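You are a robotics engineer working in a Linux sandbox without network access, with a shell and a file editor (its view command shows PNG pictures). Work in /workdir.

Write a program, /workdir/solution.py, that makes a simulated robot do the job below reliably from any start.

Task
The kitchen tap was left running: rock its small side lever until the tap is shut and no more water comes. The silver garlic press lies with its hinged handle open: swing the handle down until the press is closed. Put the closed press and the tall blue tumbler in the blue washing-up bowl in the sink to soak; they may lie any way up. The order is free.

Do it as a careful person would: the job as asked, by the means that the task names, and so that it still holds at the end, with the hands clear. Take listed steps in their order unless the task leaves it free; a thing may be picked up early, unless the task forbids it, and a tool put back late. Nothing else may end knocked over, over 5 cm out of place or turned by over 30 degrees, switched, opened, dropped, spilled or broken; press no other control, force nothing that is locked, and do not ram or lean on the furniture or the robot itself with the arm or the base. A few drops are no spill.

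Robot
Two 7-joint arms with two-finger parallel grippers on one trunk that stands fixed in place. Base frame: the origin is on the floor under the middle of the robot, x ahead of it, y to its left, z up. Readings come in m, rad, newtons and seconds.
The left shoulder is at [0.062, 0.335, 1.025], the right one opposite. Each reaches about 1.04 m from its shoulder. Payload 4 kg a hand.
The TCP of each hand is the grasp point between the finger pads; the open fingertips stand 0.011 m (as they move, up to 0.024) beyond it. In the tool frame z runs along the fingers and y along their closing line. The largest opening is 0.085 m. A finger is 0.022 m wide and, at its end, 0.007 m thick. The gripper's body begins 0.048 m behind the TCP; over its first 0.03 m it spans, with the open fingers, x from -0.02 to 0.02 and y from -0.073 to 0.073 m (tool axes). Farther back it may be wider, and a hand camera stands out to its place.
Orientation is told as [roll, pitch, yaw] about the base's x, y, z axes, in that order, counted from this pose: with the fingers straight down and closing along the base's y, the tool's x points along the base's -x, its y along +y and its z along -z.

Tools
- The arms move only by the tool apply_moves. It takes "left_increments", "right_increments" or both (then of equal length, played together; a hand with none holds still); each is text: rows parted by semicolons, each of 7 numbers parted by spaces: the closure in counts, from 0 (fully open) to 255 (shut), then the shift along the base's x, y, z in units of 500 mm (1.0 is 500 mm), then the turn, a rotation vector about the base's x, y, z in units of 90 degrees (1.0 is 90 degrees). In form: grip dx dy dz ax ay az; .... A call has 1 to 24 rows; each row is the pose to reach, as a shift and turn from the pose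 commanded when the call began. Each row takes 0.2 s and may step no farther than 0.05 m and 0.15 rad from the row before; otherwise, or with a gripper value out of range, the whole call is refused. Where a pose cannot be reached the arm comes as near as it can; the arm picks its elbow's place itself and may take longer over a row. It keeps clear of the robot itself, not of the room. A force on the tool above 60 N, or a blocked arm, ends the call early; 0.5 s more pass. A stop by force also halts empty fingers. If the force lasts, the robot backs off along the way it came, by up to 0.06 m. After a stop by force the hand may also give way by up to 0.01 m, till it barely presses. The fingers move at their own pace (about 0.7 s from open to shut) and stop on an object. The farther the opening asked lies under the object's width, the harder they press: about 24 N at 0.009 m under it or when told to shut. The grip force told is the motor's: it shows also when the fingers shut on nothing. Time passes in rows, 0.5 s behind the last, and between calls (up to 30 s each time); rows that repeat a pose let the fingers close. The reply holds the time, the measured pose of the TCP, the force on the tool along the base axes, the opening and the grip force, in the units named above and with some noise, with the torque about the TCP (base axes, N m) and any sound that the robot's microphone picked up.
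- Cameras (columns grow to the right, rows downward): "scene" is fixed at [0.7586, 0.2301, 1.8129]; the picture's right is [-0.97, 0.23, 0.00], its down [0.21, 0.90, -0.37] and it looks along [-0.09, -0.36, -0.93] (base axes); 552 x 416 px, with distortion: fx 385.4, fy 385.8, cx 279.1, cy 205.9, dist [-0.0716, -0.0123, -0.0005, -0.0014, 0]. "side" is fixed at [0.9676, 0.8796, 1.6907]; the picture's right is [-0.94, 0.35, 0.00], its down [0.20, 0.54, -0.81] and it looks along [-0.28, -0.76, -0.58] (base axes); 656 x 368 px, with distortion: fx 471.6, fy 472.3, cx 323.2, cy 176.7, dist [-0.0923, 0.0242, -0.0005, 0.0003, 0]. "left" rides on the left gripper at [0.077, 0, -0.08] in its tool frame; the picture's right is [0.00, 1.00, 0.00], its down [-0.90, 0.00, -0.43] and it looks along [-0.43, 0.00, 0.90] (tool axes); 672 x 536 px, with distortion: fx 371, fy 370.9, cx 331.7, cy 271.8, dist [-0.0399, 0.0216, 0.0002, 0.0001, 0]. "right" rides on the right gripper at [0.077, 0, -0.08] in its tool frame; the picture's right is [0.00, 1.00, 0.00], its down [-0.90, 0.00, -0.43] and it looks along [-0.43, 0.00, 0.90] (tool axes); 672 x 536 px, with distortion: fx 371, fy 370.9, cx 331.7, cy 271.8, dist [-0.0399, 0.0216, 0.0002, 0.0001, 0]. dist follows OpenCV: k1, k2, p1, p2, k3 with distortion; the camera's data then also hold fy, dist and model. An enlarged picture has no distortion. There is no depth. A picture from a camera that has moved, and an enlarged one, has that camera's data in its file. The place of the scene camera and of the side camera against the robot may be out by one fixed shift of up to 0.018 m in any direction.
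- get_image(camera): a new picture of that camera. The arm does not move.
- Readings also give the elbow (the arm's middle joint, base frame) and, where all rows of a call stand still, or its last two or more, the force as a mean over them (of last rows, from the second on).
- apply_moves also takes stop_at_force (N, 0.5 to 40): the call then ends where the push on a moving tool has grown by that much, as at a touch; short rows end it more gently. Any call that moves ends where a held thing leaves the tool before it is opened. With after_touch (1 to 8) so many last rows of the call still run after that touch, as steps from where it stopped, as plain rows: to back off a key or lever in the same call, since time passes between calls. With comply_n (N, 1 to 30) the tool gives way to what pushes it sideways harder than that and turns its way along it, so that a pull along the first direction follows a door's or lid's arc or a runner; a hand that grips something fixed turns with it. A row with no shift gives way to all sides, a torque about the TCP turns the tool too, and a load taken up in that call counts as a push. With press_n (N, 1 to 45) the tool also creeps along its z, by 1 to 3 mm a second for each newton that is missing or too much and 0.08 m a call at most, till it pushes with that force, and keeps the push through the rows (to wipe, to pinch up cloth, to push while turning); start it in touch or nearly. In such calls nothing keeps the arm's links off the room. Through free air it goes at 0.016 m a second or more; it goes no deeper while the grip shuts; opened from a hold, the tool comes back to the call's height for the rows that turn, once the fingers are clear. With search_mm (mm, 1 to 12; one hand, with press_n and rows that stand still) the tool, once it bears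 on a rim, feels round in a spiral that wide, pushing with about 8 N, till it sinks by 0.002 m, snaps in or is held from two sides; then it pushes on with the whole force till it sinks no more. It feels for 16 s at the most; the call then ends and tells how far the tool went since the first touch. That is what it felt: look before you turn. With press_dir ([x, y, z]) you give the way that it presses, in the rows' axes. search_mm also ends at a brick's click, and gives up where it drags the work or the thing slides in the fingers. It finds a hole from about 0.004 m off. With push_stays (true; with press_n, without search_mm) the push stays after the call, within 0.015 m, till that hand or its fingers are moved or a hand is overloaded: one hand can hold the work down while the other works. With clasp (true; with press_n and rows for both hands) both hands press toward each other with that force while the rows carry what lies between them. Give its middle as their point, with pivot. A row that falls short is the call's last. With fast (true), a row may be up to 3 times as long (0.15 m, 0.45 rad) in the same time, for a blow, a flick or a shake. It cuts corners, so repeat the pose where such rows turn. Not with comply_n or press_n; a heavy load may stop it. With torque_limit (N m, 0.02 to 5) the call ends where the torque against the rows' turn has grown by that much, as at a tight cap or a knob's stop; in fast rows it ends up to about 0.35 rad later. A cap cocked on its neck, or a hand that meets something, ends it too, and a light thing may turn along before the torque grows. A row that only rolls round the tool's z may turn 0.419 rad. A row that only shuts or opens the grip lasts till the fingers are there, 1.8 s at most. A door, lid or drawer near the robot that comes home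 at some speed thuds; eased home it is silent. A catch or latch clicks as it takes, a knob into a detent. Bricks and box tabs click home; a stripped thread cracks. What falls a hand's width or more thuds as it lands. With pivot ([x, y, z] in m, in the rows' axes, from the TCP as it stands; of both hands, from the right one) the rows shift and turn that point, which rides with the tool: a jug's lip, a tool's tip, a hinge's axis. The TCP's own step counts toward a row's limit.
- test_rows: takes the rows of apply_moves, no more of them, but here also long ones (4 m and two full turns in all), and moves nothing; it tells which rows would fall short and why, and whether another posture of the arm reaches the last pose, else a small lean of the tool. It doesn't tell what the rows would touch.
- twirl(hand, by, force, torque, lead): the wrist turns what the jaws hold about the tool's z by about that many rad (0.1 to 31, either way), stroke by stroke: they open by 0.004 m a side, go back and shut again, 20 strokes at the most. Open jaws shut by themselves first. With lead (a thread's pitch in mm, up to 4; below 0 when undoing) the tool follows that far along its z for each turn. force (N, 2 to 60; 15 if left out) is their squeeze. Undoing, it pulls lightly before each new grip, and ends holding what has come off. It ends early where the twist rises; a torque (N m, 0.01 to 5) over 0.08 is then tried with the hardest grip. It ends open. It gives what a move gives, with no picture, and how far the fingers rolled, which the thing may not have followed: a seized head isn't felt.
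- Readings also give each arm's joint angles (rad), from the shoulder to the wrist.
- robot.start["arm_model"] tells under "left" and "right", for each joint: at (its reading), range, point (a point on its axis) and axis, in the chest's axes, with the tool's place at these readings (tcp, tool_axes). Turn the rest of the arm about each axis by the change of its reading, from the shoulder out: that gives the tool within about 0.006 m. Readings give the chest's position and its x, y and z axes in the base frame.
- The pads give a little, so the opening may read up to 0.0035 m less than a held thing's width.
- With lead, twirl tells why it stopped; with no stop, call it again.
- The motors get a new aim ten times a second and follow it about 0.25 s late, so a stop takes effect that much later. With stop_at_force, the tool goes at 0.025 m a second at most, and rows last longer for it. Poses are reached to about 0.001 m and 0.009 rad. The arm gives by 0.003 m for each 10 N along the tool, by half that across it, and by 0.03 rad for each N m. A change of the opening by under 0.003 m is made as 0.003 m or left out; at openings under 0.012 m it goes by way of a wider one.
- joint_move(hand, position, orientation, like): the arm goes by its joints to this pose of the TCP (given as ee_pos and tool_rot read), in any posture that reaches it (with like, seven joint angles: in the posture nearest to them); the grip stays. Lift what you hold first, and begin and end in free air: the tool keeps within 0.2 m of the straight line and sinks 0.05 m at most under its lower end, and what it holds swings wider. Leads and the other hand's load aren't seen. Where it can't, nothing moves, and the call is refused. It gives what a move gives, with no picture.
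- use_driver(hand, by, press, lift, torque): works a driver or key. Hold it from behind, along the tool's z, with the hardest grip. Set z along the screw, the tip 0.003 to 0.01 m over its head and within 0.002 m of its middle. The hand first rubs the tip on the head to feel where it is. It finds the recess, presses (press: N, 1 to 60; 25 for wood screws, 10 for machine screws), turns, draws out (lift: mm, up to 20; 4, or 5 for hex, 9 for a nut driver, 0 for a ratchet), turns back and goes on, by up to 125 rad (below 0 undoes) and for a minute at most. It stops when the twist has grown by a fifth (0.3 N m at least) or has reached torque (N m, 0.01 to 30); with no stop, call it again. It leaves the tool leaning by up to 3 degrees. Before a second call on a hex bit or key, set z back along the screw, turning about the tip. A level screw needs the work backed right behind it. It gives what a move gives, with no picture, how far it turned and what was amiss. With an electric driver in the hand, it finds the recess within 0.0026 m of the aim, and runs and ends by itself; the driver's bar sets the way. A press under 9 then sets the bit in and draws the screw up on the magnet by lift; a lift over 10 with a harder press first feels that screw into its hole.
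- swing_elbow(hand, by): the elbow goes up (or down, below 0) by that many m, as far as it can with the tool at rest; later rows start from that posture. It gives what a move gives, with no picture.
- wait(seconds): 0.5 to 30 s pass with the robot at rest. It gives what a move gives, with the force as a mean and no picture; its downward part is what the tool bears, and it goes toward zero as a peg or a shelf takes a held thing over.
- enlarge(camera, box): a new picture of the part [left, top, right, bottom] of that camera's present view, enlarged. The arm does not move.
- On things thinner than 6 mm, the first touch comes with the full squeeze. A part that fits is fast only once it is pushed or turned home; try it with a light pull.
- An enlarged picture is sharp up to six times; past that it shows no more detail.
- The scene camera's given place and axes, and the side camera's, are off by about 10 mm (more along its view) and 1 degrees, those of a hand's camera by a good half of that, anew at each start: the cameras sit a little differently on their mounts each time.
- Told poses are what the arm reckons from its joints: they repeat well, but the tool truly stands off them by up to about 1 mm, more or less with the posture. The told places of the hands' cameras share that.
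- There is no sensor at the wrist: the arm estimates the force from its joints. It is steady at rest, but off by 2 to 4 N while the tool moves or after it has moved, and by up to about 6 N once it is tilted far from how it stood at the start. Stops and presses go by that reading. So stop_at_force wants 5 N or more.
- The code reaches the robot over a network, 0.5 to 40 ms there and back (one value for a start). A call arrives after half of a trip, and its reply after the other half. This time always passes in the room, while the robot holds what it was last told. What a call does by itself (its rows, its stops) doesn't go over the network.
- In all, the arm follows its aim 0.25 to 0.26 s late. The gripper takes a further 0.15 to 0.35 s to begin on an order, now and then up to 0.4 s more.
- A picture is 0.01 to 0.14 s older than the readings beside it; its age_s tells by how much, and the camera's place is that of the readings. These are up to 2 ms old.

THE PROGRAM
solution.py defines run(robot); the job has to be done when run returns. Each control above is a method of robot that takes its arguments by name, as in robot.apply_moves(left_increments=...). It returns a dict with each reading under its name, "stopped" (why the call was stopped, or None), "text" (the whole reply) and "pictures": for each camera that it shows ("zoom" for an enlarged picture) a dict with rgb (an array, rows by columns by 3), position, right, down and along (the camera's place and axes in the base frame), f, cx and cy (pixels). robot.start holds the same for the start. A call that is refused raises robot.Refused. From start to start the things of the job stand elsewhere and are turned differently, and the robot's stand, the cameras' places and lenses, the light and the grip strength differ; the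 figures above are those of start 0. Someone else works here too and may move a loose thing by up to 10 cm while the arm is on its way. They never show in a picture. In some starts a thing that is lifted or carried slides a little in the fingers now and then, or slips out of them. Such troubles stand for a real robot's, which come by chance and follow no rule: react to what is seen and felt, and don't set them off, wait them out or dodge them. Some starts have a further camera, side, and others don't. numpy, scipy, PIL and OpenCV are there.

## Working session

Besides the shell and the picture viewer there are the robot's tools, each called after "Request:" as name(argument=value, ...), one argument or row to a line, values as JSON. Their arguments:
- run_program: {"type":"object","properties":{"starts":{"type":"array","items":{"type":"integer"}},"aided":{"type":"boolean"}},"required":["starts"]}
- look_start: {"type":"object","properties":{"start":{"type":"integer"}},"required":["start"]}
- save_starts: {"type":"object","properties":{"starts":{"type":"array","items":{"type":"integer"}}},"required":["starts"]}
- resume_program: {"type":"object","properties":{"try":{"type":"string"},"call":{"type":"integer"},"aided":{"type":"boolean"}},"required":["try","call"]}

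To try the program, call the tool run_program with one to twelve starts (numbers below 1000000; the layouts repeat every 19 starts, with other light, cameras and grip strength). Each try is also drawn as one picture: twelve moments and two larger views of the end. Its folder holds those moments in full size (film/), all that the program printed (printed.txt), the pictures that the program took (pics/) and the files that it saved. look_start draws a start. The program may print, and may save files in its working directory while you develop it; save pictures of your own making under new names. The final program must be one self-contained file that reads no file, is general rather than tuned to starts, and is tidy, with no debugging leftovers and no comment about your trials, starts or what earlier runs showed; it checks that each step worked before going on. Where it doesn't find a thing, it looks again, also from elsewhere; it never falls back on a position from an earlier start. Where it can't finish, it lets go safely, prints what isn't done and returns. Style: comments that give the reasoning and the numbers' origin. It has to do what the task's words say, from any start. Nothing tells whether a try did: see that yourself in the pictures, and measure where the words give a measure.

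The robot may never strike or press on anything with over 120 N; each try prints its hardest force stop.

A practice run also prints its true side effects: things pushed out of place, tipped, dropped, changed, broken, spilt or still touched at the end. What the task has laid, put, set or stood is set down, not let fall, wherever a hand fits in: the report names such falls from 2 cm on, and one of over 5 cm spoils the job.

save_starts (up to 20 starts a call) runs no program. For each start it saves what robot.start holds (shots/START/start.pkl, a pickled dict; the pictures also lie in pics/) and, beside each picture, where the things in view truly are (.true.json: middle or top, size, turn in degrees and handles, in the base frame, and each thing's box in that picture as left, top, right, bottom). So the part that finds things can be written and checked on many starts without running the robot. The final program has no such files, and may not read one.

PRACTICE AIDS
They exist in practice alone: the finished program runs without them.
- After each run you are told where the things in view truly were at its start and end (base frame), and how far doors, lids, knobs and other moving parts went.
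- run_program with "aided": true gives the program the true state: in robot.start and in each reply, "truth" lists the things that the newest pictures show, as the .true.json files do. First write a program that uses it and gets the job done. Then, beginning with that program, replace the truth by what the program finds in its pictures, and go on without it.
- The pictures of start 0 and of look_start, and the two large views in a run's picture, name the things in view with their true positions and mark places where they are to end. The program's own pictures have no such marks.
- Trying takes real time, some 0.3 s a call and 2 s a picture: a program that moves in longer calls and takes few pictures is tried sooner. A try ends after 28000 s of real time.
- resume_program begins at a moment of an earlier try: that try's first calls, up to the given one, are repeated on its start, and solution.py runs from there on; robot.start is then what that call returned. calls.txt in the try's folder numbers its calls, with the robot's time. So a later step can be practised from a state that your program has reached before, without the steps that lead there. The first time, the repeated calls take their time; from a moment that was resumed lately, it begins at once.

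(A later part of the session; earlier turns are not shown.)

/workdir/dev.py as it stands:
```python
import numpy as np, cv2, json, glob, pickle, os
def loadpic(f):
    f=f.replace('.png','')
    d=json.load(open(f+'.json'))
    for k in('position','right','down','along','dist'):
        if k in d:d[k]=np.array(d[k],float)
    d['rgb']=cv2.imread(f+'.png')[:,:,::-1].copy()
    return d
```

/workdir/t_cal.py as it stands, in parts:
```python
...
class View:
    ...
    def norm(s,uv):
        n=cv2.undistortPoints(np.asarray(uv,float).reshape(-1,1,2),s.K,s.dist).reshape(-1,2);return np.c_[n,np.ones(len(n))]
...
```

View /workdir/view/a.png

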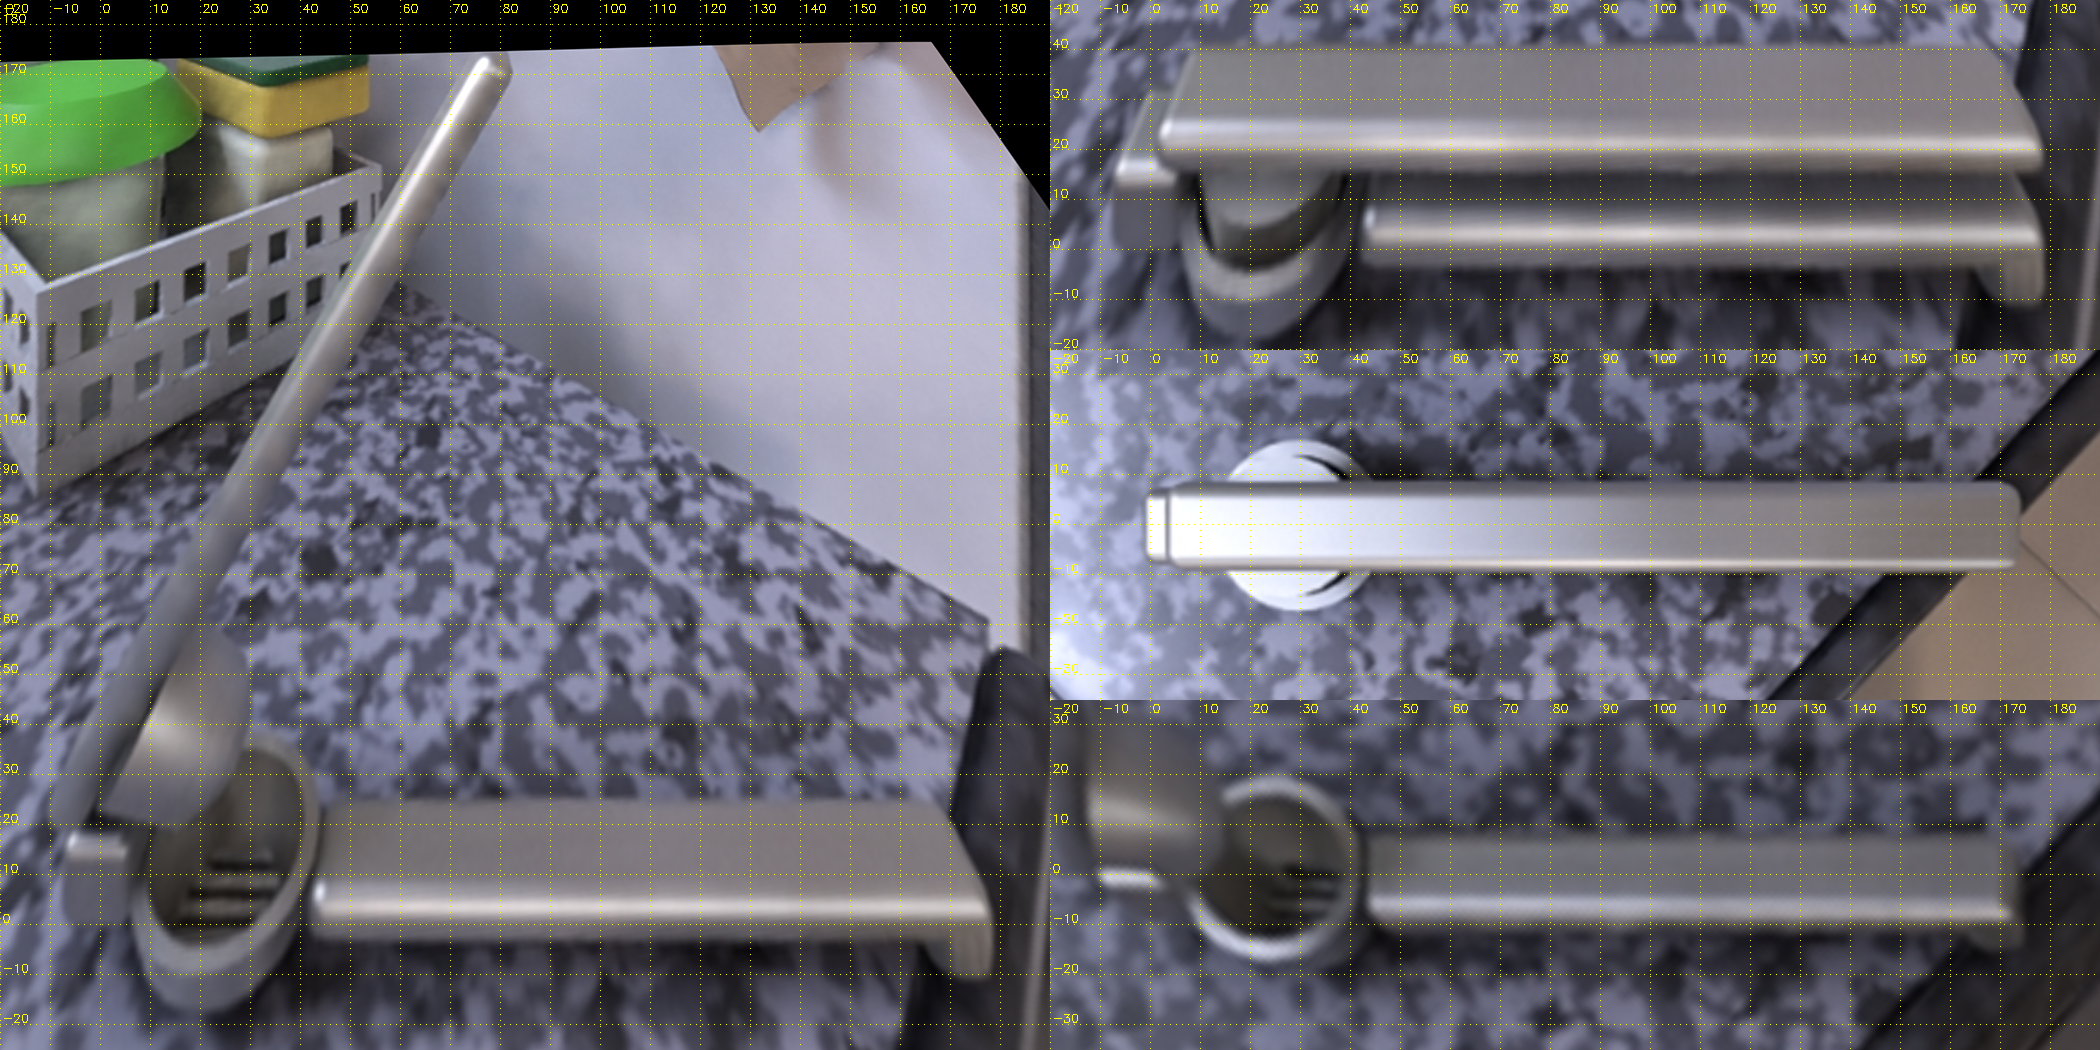

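View /workdir/view/b.png

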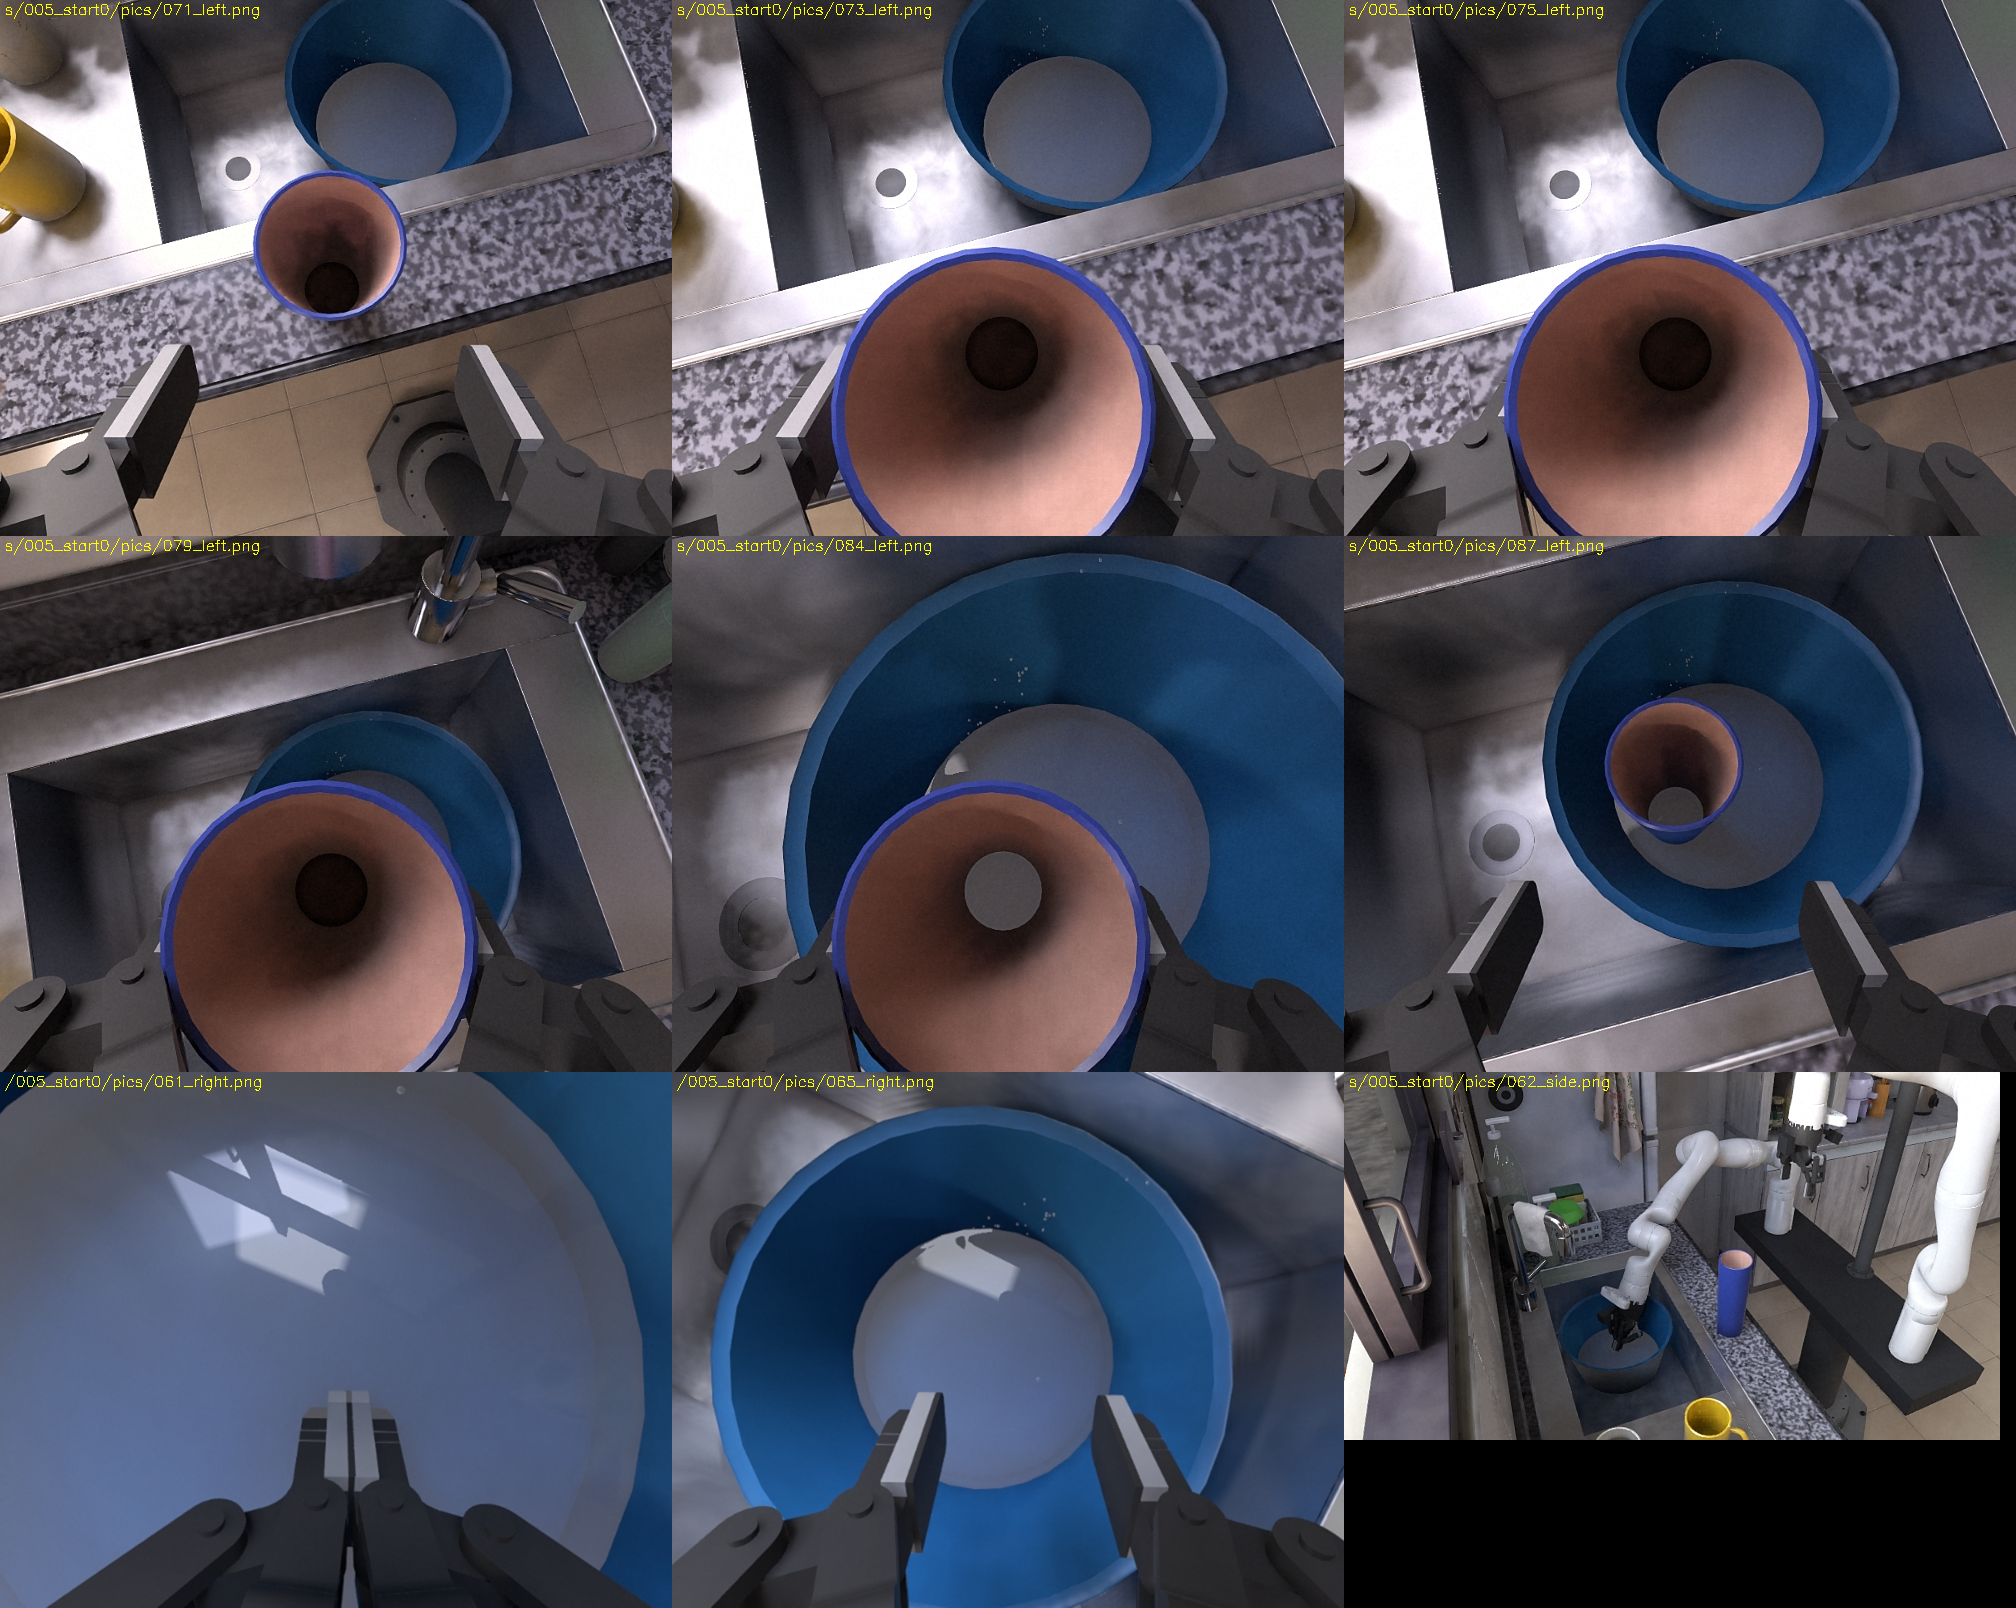

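```bash
cd /workdir; mkdir -p src; cat > src/a_head.py <<'E'
"""Shut the kitchen tap, close the garlic press, and put the press and the tumbler in the washing-up bowl.

Outline
  1. The start pictures tell roughly where the sink is. Each hand camera then calibrates its own mount on
     the speckled worktop, and the edges of the sink fix the kitchen's place to about a millimetre.
  2. Every thing is found by laying a model of its outline over the edges in the pictures.
  3. The tap comes first, so that nothing has to pass through running water; then the press, because the
     tall tumbler would stand in the gripper's way in the bowl; then the tumbler.
  4. Loose things may be moved or may slip. So each approach is made in stages with a look at each, every
     contact is made under a force stop, and a step that has gone wrong starts again from a fresh search.

Lengths are in metres, angles in radians and forces in newtons.
"""
import itertools
from functools import cached_property

import cv2
import numpy as np
from scipy.optimize import least_squares
from scipy.spatial.transform import Rotation

X, Y, Z = np.eye(3)
DEG = np.pi / 180

# ---------------------------------------------------------------------------------------------------------
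# The kitchen and the things in it, as measured in calibrated hand-camera pictures.
# The kitchen frame has its origin on the floor under the near right corner of the sink's basin; x runs
# toward the wall, y along the worktop to the left. Where that frame lies is found anew in every run.
# ---------------------------------------------------------------------------------------------------------
WORKTOP_Z = 0.903
SINK_Z = 0.906                                  # the steel plate round the basin
BASIN_Z = 0.733
BASIN = (0.0, 0.294, 0.0, 0.463)                # x from, x to, y from, y to
PLATE = (-0.037, 0.373, -0.077, 1.07)
WORKTOP = (-0.161, 0.42, -0.323, 1.6)
TAP_PIVOT = np.array([0.338, 0.006, 0.938])     # the lever turns about the kitchen's y through this point
LEVER_LENGTH, LEVER_RADIUS = 0.078, 0.006       # the length is taken square to the pivot's axis
LEVER_SPLAY = -0.238                            # the rod also leans to the right, by this much per length
LEVER_SHUT = 31.5 * DEG                         # its slope when shut; it opens upward, by 40 degrees at most
NOZZLE = np.array([0.236, 0.185, 1.112])

BOWL_RIM_Z, BOWL_FLOOR_Z = 0.864, 0.738
BOWL_RIM_R, BOWL_MOUTH_R, BOWL_FLOOR_R = 0.139, 0.131, 0.100
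TUMBLER_HEIGHT, TUMBLER_RIM_R, TUMBLER_FOOT_R = 0.200, 0.035, 0.029

# The press in its own frame: origin at the hinge, x along the lower handle, z up when it lies on its feet.
PRESS_LENGTH = 0.173
PRESS_HINGE_Z = 0.021                           # above what it lies on
PRESS_TOP = 0.012                               # the back of the upper handle, from the line through the hinge
PRESS_CUP_X, PRESS_CUP_R = 0.024, 0.018
HANDLE_WIDTH, HANDLE_THICKNESS = 0.017, 0.008


class Unfinished(Exception):
    """A step can't be completed; the message says why."""


# ---------------------------------------------------------------------------------------------------------
# Geometry
# ---------------------------------------------------------------------------------------------------------
def unit(v):
    return v / np.maximum(np.linalg.norm(v, axis=-1, keepdims=True), 1e-9)


def turn(rotvec):
    """The matrix of a rotation vector."""
    return cv2.Rodrigues(np.asarray(rotvec, float))[0]


def rotvec(matrix):
    return Rotation.from_matrix(matrix).as_rotvec()


def level(heading):
    """The level unit vector (or vectors) with this heading."""
    return np.stack([np.cos(heading), np.sin(heading), np.zeros_like(heading)], -1)


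def heading_of(v):
    return np.arctan2(v[1], v[0])


def spaced(a, b, gap):
    """Points from a to b, at most `gap` apart."""
    a, b = np.asarray(a, float), np.asarray(b, float)
    return np.linspace(a, b, int(np.ceil(np.linalg.norm(b - a) / gap)) + 1)


def tool(heading, tilt):
    """Tool axes with the fingers swung by `tilt` from straight down toward `heading`, closing level.

    The hand camera is on the far side, where the last wrist joint is in the middle of its range.
    """
    return turn(heading * Z) @ turn(-tilt * Y) @ np.diag([1.0, -1.0, -1.0])


E
cat > src/b_view.py <<'E'
# ---------------------------------------------------------------------------------------------------------
# Pictures
# ---------------------------------------------------------------------------------------------------------
def edge_field(rgb, seen):
    """Per pixel, the direction of the edge there as (cos, sin) of twice its angle, shrunk to 0 where flat.

    Only direction counts, not contrast or its sign: that holds in any light, and for a silver thing that
    is now lighter and now darker than the speckles behind it. On speckles alone it averages to zero.
    """
    image = cv2.GaussianBlur(np.sqrt(rgb.astype(np.float32) + 4), (0, 0), 0.9)
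    gx, gy = cv2.Sobel(image, -1, 1, 0), cv2.Sobel(image, -1, 0, 1)
    xx, yy, xy = (gx * gx).sum(2), (gy * gy).sum(2), (gx * gy).sum(2)
    energy = xx + yy
    grain = np.percentile(energy[seen], 25) if seen.any() else 0.0
    # Mixing in the surroundings' energy makes the field peak on the edge itself rather than on its flanks.
    scale = seen / (0.8 * energy + 0.2 * cv2.GaussianBlur(energy, (0, 0), 2.5) + 3 * grain + 0.3)
    return np.dstack([(yy - xx) * scale, -2 * xy * scale]).astype(np.float32)


class View:
    """A picture with its camera. `hidden` holds clouds of points (the own fingers) that block the view."""

    def __init__(self, picture, mount=np.zeros(6), hidden=()):
        self.rgb = picture["rgb"]
        self.focal = np.array([picture["f"], picture.get("fy", picture["f"])])
        self.centre = np.array([picture["cx"], picture["cy"]])
        self.dist = np.array(picture.get("dist", np.zeros(5)), float)
        self.told_position = np.array(picture["position"], float)
        self.told_axes = Rotation.from_matrix(np.c_[picture["right"], picture["down"], picture["along"]]).as_matrix()
        self.hidden = hidden
        self.remount(mount)

    def remount(self, mount):
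        """Apply a correction of the camera's mount: a shift and a rotation vector, in the camera's axes."""
        self.position = self.told_position + self.told_axes @ mount[:3]
        self.axes = self.told_axes @ turn(mount[3:])

    def pixels(self, points):
        local = (points - self.position) @ self.axes
        depth = np.maximum(local[..., 2], 1e-3)
        x, y = local[..., 0] / depth, local[..., 1] / depth
        r2 = np.minimum(x * x + y * y, 1.6)     # beyond the picture's corners the polynomial would fold back
        k1, k2, p1, p2, k3 = self.dist
        gain = 1 + r2 * (k1 + r2 * (k2 + r2 * k3)) + 2 * (p1 * np.clip(y, -2, 2) + p2 * np.clip(x, -2, 2))
        return np.stack([x * gain + p2 * r2, y * gain + p1 * r2], -1) * self.focal + self.centre

    def sample(self, image, pixels):
        """Values of `image` at an array of rows of pixels; zero outside it."""
        return cv2.remap(image, np.clip(pixels, -9, 9999).astype(np.float32), None, cv2.INTER_LINEAR)

    @cached_property
    def seen(self):
        mask = np.ones(self.rgb.shape[:2], np.uint8)
        for cloud in self.hidden:
            cv2.fillConvexPoly(mask, cv2.convexHull(np.clip(self.pixels(cloud), -4e3, 4e3).astype(np.int32)), 0)
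        return cv2.erode(mask, np.ones((7, 7), np.uint8), borderValue=0) > 0

    @cached_property
    def edges(self):
        return np.dstack([edge_field(self.rgb, self.seen), self.seen.astype(np.float32)])

    def from_above(self, grid):
        """The picture redrawn on a grid of points, and which of them it shows."""
        pixels = self.pixels(grid)
        return self.sample(self.rgb, pixels), self.sample(self.seen.astype(np.float32), pixels) > 0.99

    def share(self, test, points):
        """How many of the points show a colour that passes `test`, and how many are in sight."""
        pixels = self.pixels(points)[None]
        shown = self.sample(self.seen.astype(np.float32), pixels)[0] > 0.99
        return test(*(self.sample(self.rgb, pixels)[0, shown].T + 1.0)).sum(), shown.sum()


def plane_grid(area, z, step):
    """Points of a level plane; rows run along y and columns along x, so that no mirroring comes in."""
    x, y = np.meshgrid(np.arange(area[0], area[1], step), np.arange(area[2], area[3], step))
    return np.dstack([x, y, np.full_like(x, z)])


def calibrate(views, area):
    """The correction of a hand camera's mount under which all views agree on the worktop's speckles.

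    The told mount is off by up to about a centimetre, more than the fingers clear the tumbler by.
    Returns None if the views share too little or still disagree.
    """
    step = 0.001                                # about one pixel of the hand camera at survey height
    grid = plane_grid(area, WORKTOP_Z, step)
    sift, features = cv2.SIFT_create(6000, contrastThreshold=0.03), []
    for view in views:
        rgb, seen = view.from_above(grid)
        grey = np.log(rgb.mean(2) + 8).astype(np.float32)
        grey = np.clip(128 + 200 * (grey - cv2.GaussianBlur(grey, (0, 0), 10)), 0, 255).astype(np.uint8)
        keys, codes = sift.detectAndCompute(grey, cv2.erode(seen.astype(np.uint8), np.ones((9, 9), np.uint8)))
        if len(keys) > 30:
            # OpenCV's SIFT reports its points a quarter of a pixel too far right and down.
            points = grid[0, 0] + step * np.array([(k.pt[0] - 0.25, k.pt[1] - 0.25, 0) for k in keys])
            features.append((view, points, codes))

    pairs = []
    for (a, points_a, codes_a), (b, points_b, codes_b) in itertools.combinations(features, 2):
        matches = [(m.queryIdx, m.trainIdx) for m, n in cv2.BFMatcher().knnMatch(codes_a, codes_b, k=2)
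                   if m.distance < 0.75 * n.distance
                   and np.linalg.norm(points_a[m.queryIdx] - points_b[m.trainIdx]) < 0.06]
        if len(matches) < 30:
            continue
        on_a, on_b = points_a[[m[0] for m in matches]], points_b[[m[1] for m in matches]]
        # Only points that truly lie in the worktop's plane share one homography.
        good = cv2.findHomography(on_a[:, :2] / step, on_b[:, :2] / step, cv2.RANSAC, 0.8)[1].ravel() > 0
        if good.sum() >= 30:
            pairs.append([(view, (on[good] - view.position) @ view.axes) for view, on in ((a, on_a), (b, on_b))])
    if len(pairs) < 3:
        return None

    def misses(mount):
        """Per pair of views, how far apart their rays meet the worktop, weighted so that pairs count alike."""
        result = []
        for pair in pairs:
            hits = []
            for view, rays in pair:
                view.remount(mount)
                rays = rays @ view.axes.T
                hits.append(view.position + rays * (WORKTOP_Z - view.position[2]) / rays[:, 2:])
            result.append((hits[0] - hits[1]).ravel() / np.sqrt(len(rays) * len(pairs)))
        return np.concatenate(result)

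    # The faint pull toward zero only settles directions that the views leave open.
    mount = least_squares(lambda m: np.r_[misses(m), 0.004 * m], np.zeros(6), x_scale=0.001).x
    return mount if np.linalg.norm(misses(mount)) < 0.0015 else None


E
cat > src/c_match.py <<'E'
# ---------------------------------------------------------------------------------------------------------
# Matching outlines to pictures
# An outline is a function of (poses, eye): for each of n poses, seen from the point `eye`, it gives m points
# on the thing's edges (n, m, 3), the edges' directions there (n, m, 3) and weights (n, m).
# ---------------------------------------------------------------------------------------------------------
def join(parts):
    """One outline from several (points, directions, weights), each with its entries broadcast."""
    parts = [(p, np.broadcast_to(d, p.shape), np.broadcast_to(w, p.shape[:2])) for p, d, w in parts]
    return [np.concatenate(column, 1) for column in zip(*parts)]


def line(a, b, count, weight=1.0):
    """A straight edge; a and b are (n, 3)."""
    share = ((np.arange(count) + 0.5) / count)[:, None]
    return a[:, None] + share * (b - a)[:, None], unit(b - a)[:, None], weight


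def circle(centre, axis, radius, count, weight=1.0):
    first = unit(np.cross(axis, [0.3, 0.5, 0.1]))[..., None, :]
    second = np.cross(np.asarray(axis)[..., None, :], first)
    angle = np.linspace(0, 2 * np.pi, count, endpoint=False)[:, None]
    return (centre[:, None] + radius * (first * np.cos(angle) + second * np.sin(angle)),
            second * np.cos(angle) - first * np.sin(angle), weight)


def flanks(a, b, radius_a, radius_b, eye, count, weight=1.0):
    """The two sides of a round rod or slim cone from a to b, as seen from `eye`."""
    axis = unit(b - a)
    toward = eye - a - axis * ((eye - a) * axis).sum(1, keepdims=True)
    lean = np.minimum(radius_a / np.linalg.norm(toward, axis=1, keepdims=True), 1.0)
    normals = [unit(toward) * lean + side * np.cross(axis, unit(toward)) * np.sqrt(1 - lean ** 2) for side in (1, -1)]
    return [line(a + radius_a * n, b + radius_b * n, count, weight) for n in normals]


def agreement(outline, poses, views):
    """Per pose: the summed agreement of its outline with the views' edges, and the weight that is in sight."""
    total, sight = np.zeros(len(poses)), np.zeros(len(poses))
    for view in views:
        points, directions, weights = outline(poses, view.position)
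        pixels = view.pixels(points)
        run = unit(view.pixels(points + 0.001 * directions) - pixels)
        field = view.sample(view.edges, pixels)
        along = field[..., 0] * (run[..., 0] ** 2 - run[..., 1] ** 2) + field[..., 1] * 2 * run[..., 0] * run[..., 1]
        # A negative weight marks a place where an edge would speak against the pose; lack of one proves nothing.
        total += (weights * np.where(weights < 0, np.maximum(along, 0), along)).sum(1)
        sight += (np.maximum(weights, 0) * field[..., 2]).sum(1)
    return total, sight


def refine(outline, views, pose, spread, rounds=10, batch=120):
    """Climb from `pose` to the best fit nearby (cross-entropy search). Gives the pose, its sum and its mean."""
    random = np.random.default_rng(0)
    best, spread = np.array(pose, float), np.array(spread, float)
    for _ in range(rounds):
        poses = best + spread * random.standard_normal((batch, len(best))) * random.random((batch, 1)) * 1.7
        poses[0] = best
        total, sight = agreement(outline, poses, views)
        order = np.argsort(-total)
        best = poses[order[0]]
        spread = 0.5 * spread + 0.5 * np.sqrt(np.mean((poses[order[:batch // 10]] - best) ** 2, 0))
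    return best, total[order[0]], total[order[0]] / max(sight[order[0]], 1.0)


def sweep(view, figure, z, area, headings, step, count):
    """The best places (score, x, y, heading) of a flat figure at height z, all over `area`.

    The figure is an outline about the origin. Seen from above it looks the same everywhere, so one
    correlation per heading tries all places.
    """
    points, directions, weights = (part[0] for part in figure)
    reach = int(np.linalg.norm(points, axis=1).max() / step) + 2
    grid = plane_grid(np.array(area) + reach * step * np.array([-1, 1, -1, 1]), z, step)
    field = edge_field(*view.from_above(grid))
    best, best_heading = np.full(grid.shape[:2], -1.0, np.float32), np.zeros(grid.shape[:2])
    for heading in headings:
        spin = turn(heading * Z)
        column, row = (np.round(points @ spin.T / step).astype(int)[:, :2] + reach).T
        angle = 2 * heading_of((directions @ spin.T).T)
        score = 0
        for channel, part in enumerate((np.cos(angle), np.sin(angle))):
            kernel = np.zeros((2 * reach + 1, 2 * reach + 1), np.float32)
            np.add.at(kernel, (row, column), weights * part / weights[weights > 0].sum())
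            score = score + cv2.filter2D(field[..., channel], -1, kernel, borderType=cv2.BORDER_CONSTANT)
        best_heading[score > best] = heading
        best = np.maximum(best, score)
    best, best_heading, grid = (a[reach:-reach, reach:-reach] for a in (best, best_heading, grid))
    found, apart = [], int(0.012 / step)
    for _ in range(count):
        row, column = np.unravel_index(best.argmax(), best.shape)
        if best[row, column] > 0.1:
            found.append((best[row, column], *grid[row, column, :2], best_heading[row, column]))
        best[max(row - apart, 0):row + apart + 1, max(column - apart, 0):column + apart + 1] = -1
    return found


E
cat > src/d_find.py <<'E'
# ---------------------------------------------------------------------------------------------------------
# Finding the sink, the tap and the bowl
# ---------------------------------------------------------------------------------------------------------
def sink_outline(poses, eye):
    """Poses are (x, y, heading) of the kitchen frame. The edges are the basin's, the plate's and the worktop's."""
    def at(x, y, z=SINK_Z):
        return poses[:, :1] * X + poses[:, 1:2] * Y + x * level(poses[:, 2]) + y * level(poses[:, 2] + 90 * DEG) + z * Z

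    near, far, right, left = BASIN
    corners = [at(near, right), at(far, right), at(far, left), at(near, left)]
    return join([line(corners[i - 1], corners[i], 70) for i in range(4)]
                + [line(at(PLATE[0], PLATE[2]), at(PLATE[1], PLATE[2]), 60),
                   line(at(PLATE[0], PLATE[2]), at(PLATE[0], left), 70),
                   line(at(WORKTOP[0], PLATE[2], WORKTOP_Z), at(WORKTOP[0], left, WORKTOP_Z), 40)])


def bowl_outline(poses, eye):
    """Poses are (x, y) of the bowl's middle; the edges are the outer and the inner one of its rim."""
    centre = poses[:, :1] * X + poses[:, 1:2] * Y + BOWL_RIM_Z * Z
    return join([circle(centre, Z, BOWL_RIM_R, 160), circle(centre, Z, BOWL_MOUTH_R, 160, 0.4)])


def is_bowl_blue(red, green, blue):
    return (blue > 1.7 * red) & (green > 1.25 * red)


def colour_share(views, test, points):
    hits, shown = np.sum([view.share(test, points) for view in views], 0)
    return hits / max(shown, 1)


def find_bowl(views, area):
    """The (x, y) of the bowl within `area`, or None."""
    figure = bowl_outline(np.zeros((1, 2)), None)
    figure[0] = figure[0] * [1, 1, 0]
    fits = []
    for view in views:
        for _, x, y, _ in sweep(view, figure, BOWL_RIM_Z, area, [0.0], 0.003, 2):
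            pose, total, mean = refine(bowl_outline, views, (x, y), (0.004, 0.004), rounds=6, batch=40)
            wall = circle(np.r_[pose, BOWL_RIM_Z - 0.008][None], Z, BOWL_MOUTH_R - 0.002, 60)[0][0]
            if mean > 0.3 and total > 25 and colour_share(views, is_bowl_blue, wall) > 0.3:
                fits.append((total, pose))
    return max(fits, key=lambda fit: fit[0])[1] if fits else None


def find_sink(view):
    """(mean agreement, pose) of the kitchen frame in one picture. The bowl stands in the basin and leads the way."""
    bowl = find_bowl([view], (0.4, 1.2, -0.7, 0.7))
    if bowl is None:
        return 0.0, None
    middle = np.array([BASIN[1], BASIN[3], 0]) / 2
    figure = sink_outline(np.array([[-middle[0], -middle[1], 0]]), None)
    figure[0] = figure[0] * [1, 1, 0]
    area = (bowl[0] - 0.05, bowl[0] + 0.05, bowl[1] - 0.13, bowl[1] + 0.13)
    fits = [(0.0, None)]
    for _, x, y, heading in sweep(view, figure, SINK_Z, area, np.arange(-20, 20.1, 1) * DEG, 0.004, 3):
        corner = np.array([x, y, 0]) - turn(heading * Z) @ middle
        pose, _, mean = refine(sink_outline, [view], (*corner[:2], heading), (0.004, 0.004, 0.01), batch=60)
        fits.append((mean, pose))
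    return max(fits, key=lambda fit: fit[0])


E
cat > t1.py <<'E'
from dev import *
import sys,time
exec(''.join(open(f).read() for f in sorted(glob.glob('src/[a-d]_*.py'))))
np.set_printoptions(precision=4,suppress=True,linewidth=200)
for i in map(int,sys.argv[1:]):
    s=pickle.load(open(f'shots/{i}/start.pkl','rb'))
    th={}
    for f in glob.glob(f'shots/{i}/pics/*.true.json'):
        for t in json.load(open(f))['things']: th[t['name']]=t
    K=np.array([.637,th['washing-up bowl']['centre'][1]-.163,0])
    o=[];t=time.time()
    for c in ('scene','side','left','right'):
        if c not in s['pictures']:o.append('--');continue
        m,p=find_sink(View(s['pictures'][c]))
        o.append('%s %.2f %s'%(c,m,None if p is None else np.round((p-K)*1000).astype(int)))
    print(i,' | '.join(o),'%.1f'%(time.time()-t))
E
python3 t1.py $(seq 0 18)
```

```text
0 scene 0.93 [-5 -7 18] | side 0.85 [ 20 -14  22] | left 0.46 [-3  5  5] | right 0.72 [12 14 -6] 2.3
1 scene 0.68 [ 17 -15  -7] | side 0.71 [0 9 0] | left 0.60 [-8  0 -2] | right 0.66 [ 2 -4 19] 2.3
2 scene 0.92 [  7   6 -15] | side 0.89 [-14  14  -6] | left 0.48 [-6 -5 -7] | right 0.54 [22 16  3] 2.3
3 scene 0.69 [-8 -1  2] | side 0.97 [ 2 32  0] | left 0.69 [-1  4  2] | right 0.88 [ 8 -1 -1] 2.4
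4 scene 1.02 [  7 -15  -4] | side 0.86 [13  1  8] | left 0.53 [ -2   3 -11] | right 0.53 [-2 -3  3] 2.4
5 scene 1.00 [-17  -4  -1] | side 0.78 [-9  3  1] | left 0.54 [ 1  7 20] | right 0.56 [  3 -76   4] 2.4
6 scene 1.00 [15 14 -9] | side 0.79 [  4 -10   0] | left 0.45 [  4 -18  11] | right 0.85 [ 0  5 -1] 2.4
7 scene 0.95 [-1  7  9] | side 0.70 [-7 -9 -1] | left 0.54 [12 -2 15] | right 0.87 [14  0 -8] 2.4
8 scene 0.91 [-17  -8   0] | side 0.85 [-17   4   2] | left 0.52 [2 2 6] | right 0.62 [2 0 7] 2.7
9 scene 0.86 [28 -3 16] | side 0.76 [ 9 23  4] | left 0.58 [ -3   2 -12] | right 1.01 [12  6  4] 2.5
10 scene 0.91 [  8 -20  -4] | side 0.88 [ 20   3 -11] | left 0.61 [ 1  1 11] | right 0.69 [-2 -6 -7] 2.3
11 scene 0.97 [ 8 11  3] | side 0.79 [-11  -1  -7] | left 0.59 [ 1  2 -8] | right 0.64 [ 8 -5 -9] 2.3
12 scene 1.00 [ 30   8 -24] | side 0.81 [  3 -10   9] | left 0.45 [1 8 0] | right 0.60 [22  9  3] 2.4
13 scene 0.84 [ 1 -6  1] | side 0.94 [29 23 11] | left 0.50 [-7 -6 -2] | right 0.78 [ 3 -4 -3] 2.3
14 scene 0.98 [-10  10  -1] | side 0.76 [  2 -17   8] | left 0.55 [10  0  4] | right 0.59 [ -9 -75  -4] 2.3
15 scene 0.99 [17  1  3] | side 0.83 [ 12 -17   3] | left 0.55 [14 -3  8] | right 0.82 [-1 -4 -8] 2.4
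16 scene 1.00 [-22  26 -25] | side 0.96 [ 7 16  4] | left 0.55 [-3 -4  1] | right 0.75 [1 3 3] 2.3
17 scene 0.90 [-21 -21 -13] | side 0.80 [-2 -4 -3] | left 0.53 [ 9 -5  9] | right 0.73 [ 1 -2  0] 2.3
18 scene 1.01 [  9  19 -12] | side 0.86 [-8 21  6] | left 0.42 [ 3 -4  0] | right 0.83 [  4   3 -10] 2.2
```

Request:
save_starts(
  starts=[19,20,21,22,23,24,25,26,27,28,29,30,31,32,33,34,35,36,37,38],
)

```text
shots/19: start.pkl, pics/000_scene.true.json, pics/000_right.true.json, pics/000_left.true.json, pics/000_side.true.json
shots/20: start.pkl, pics/000_scene.true.json, pics/000_right.true.json, pics/000_left.true.json, pics/000_side.true.json
shots/21: start.pkl, pics/000_scene.true.json, pics/000_right.true.json, pics/000_left.true.json, pics/000_side.true.json
shots/22: start.pkl, pics/000_scene.true.json, pics/000_right.true.json, pics/000_left.true.json, pics/000_side.true.json
shots/23: start.pkl, pics/000_scene.true.json, pics/000_right.true.json, pics/000_left.true.json, pics/000_side.true.json
shots/24: start.pkl, pics/000_scene.true.json, pics/000_right.true.json, pics/000_left.true.json, pics/000_side.true.json
shots/25: start.pkl, pics/000_scene.true.json, pics/000_right.true.json, pics/000_left.true.json, pics/000_side.true.json
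shots/26: start.pkl, pics/000_scene.true.json, pics/000_right.true.json, pics/000_left.true.json, pics/000_side.true.json
shots/27: start.pkl, pics/000_scene.true.json, pics/000_right.true.json, pics/000_left.true.json, pics/000_side.true.json
shots/28: start.pkl, pics/000_scene.true.json, pics/000_right.true.json, pics/000_left.true.json, pics/000_side.true.json
shots/29: start.pkl, pics/000_scene.true.json, pics/000_right.true.json, pics/000_left.true.json, pics/000_side.true.json
shots/30: start.pkl, pics/000_scene.true.json, pics/000_right.true.json, pics/000_left.true.json, pics/000_side.true.json
shots/31: start.pkl, pics/000_scene.true.json, pics/000_right.true.json, pics/000_left.true.json, pics/000_side.true.json
shots/32: start.pkl, pics/000_scene.true.json, pics/000_right.true.json, pics/000_left.true.json, pics/000_side.true.json
shots/33: start.pkl, pics/000_scene.true.json, pics/000_right.true.json, pics/000_left.true.json, pics/000_side.true.json
shots/34: start.pkl, pics/000_scene.true.json, pics/000_right.true.json, pics/000_left.true.json, pics/000_side.true.json
shots/35: start.pkl, pics/000_scene.true.json, pics/000_right.true.json, pics/000_left.true.json, pics/000_side.true.json
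shots/36: start.pkl, pics/000_scene.true.json, pics/000_right.true.json, pics/000_left.true.json, pics/000_side.true.json
shots/37: start.pkl, pics/000_scene.true.json, pics/000_right.true.json, pics/000_left.true.json, pics/000_side.true.json
shots/38: start.pkl, pics/000_scene.true.json, pics/000_right.true.json, pics/000_left.true.json, pics/000_side.true.json
```

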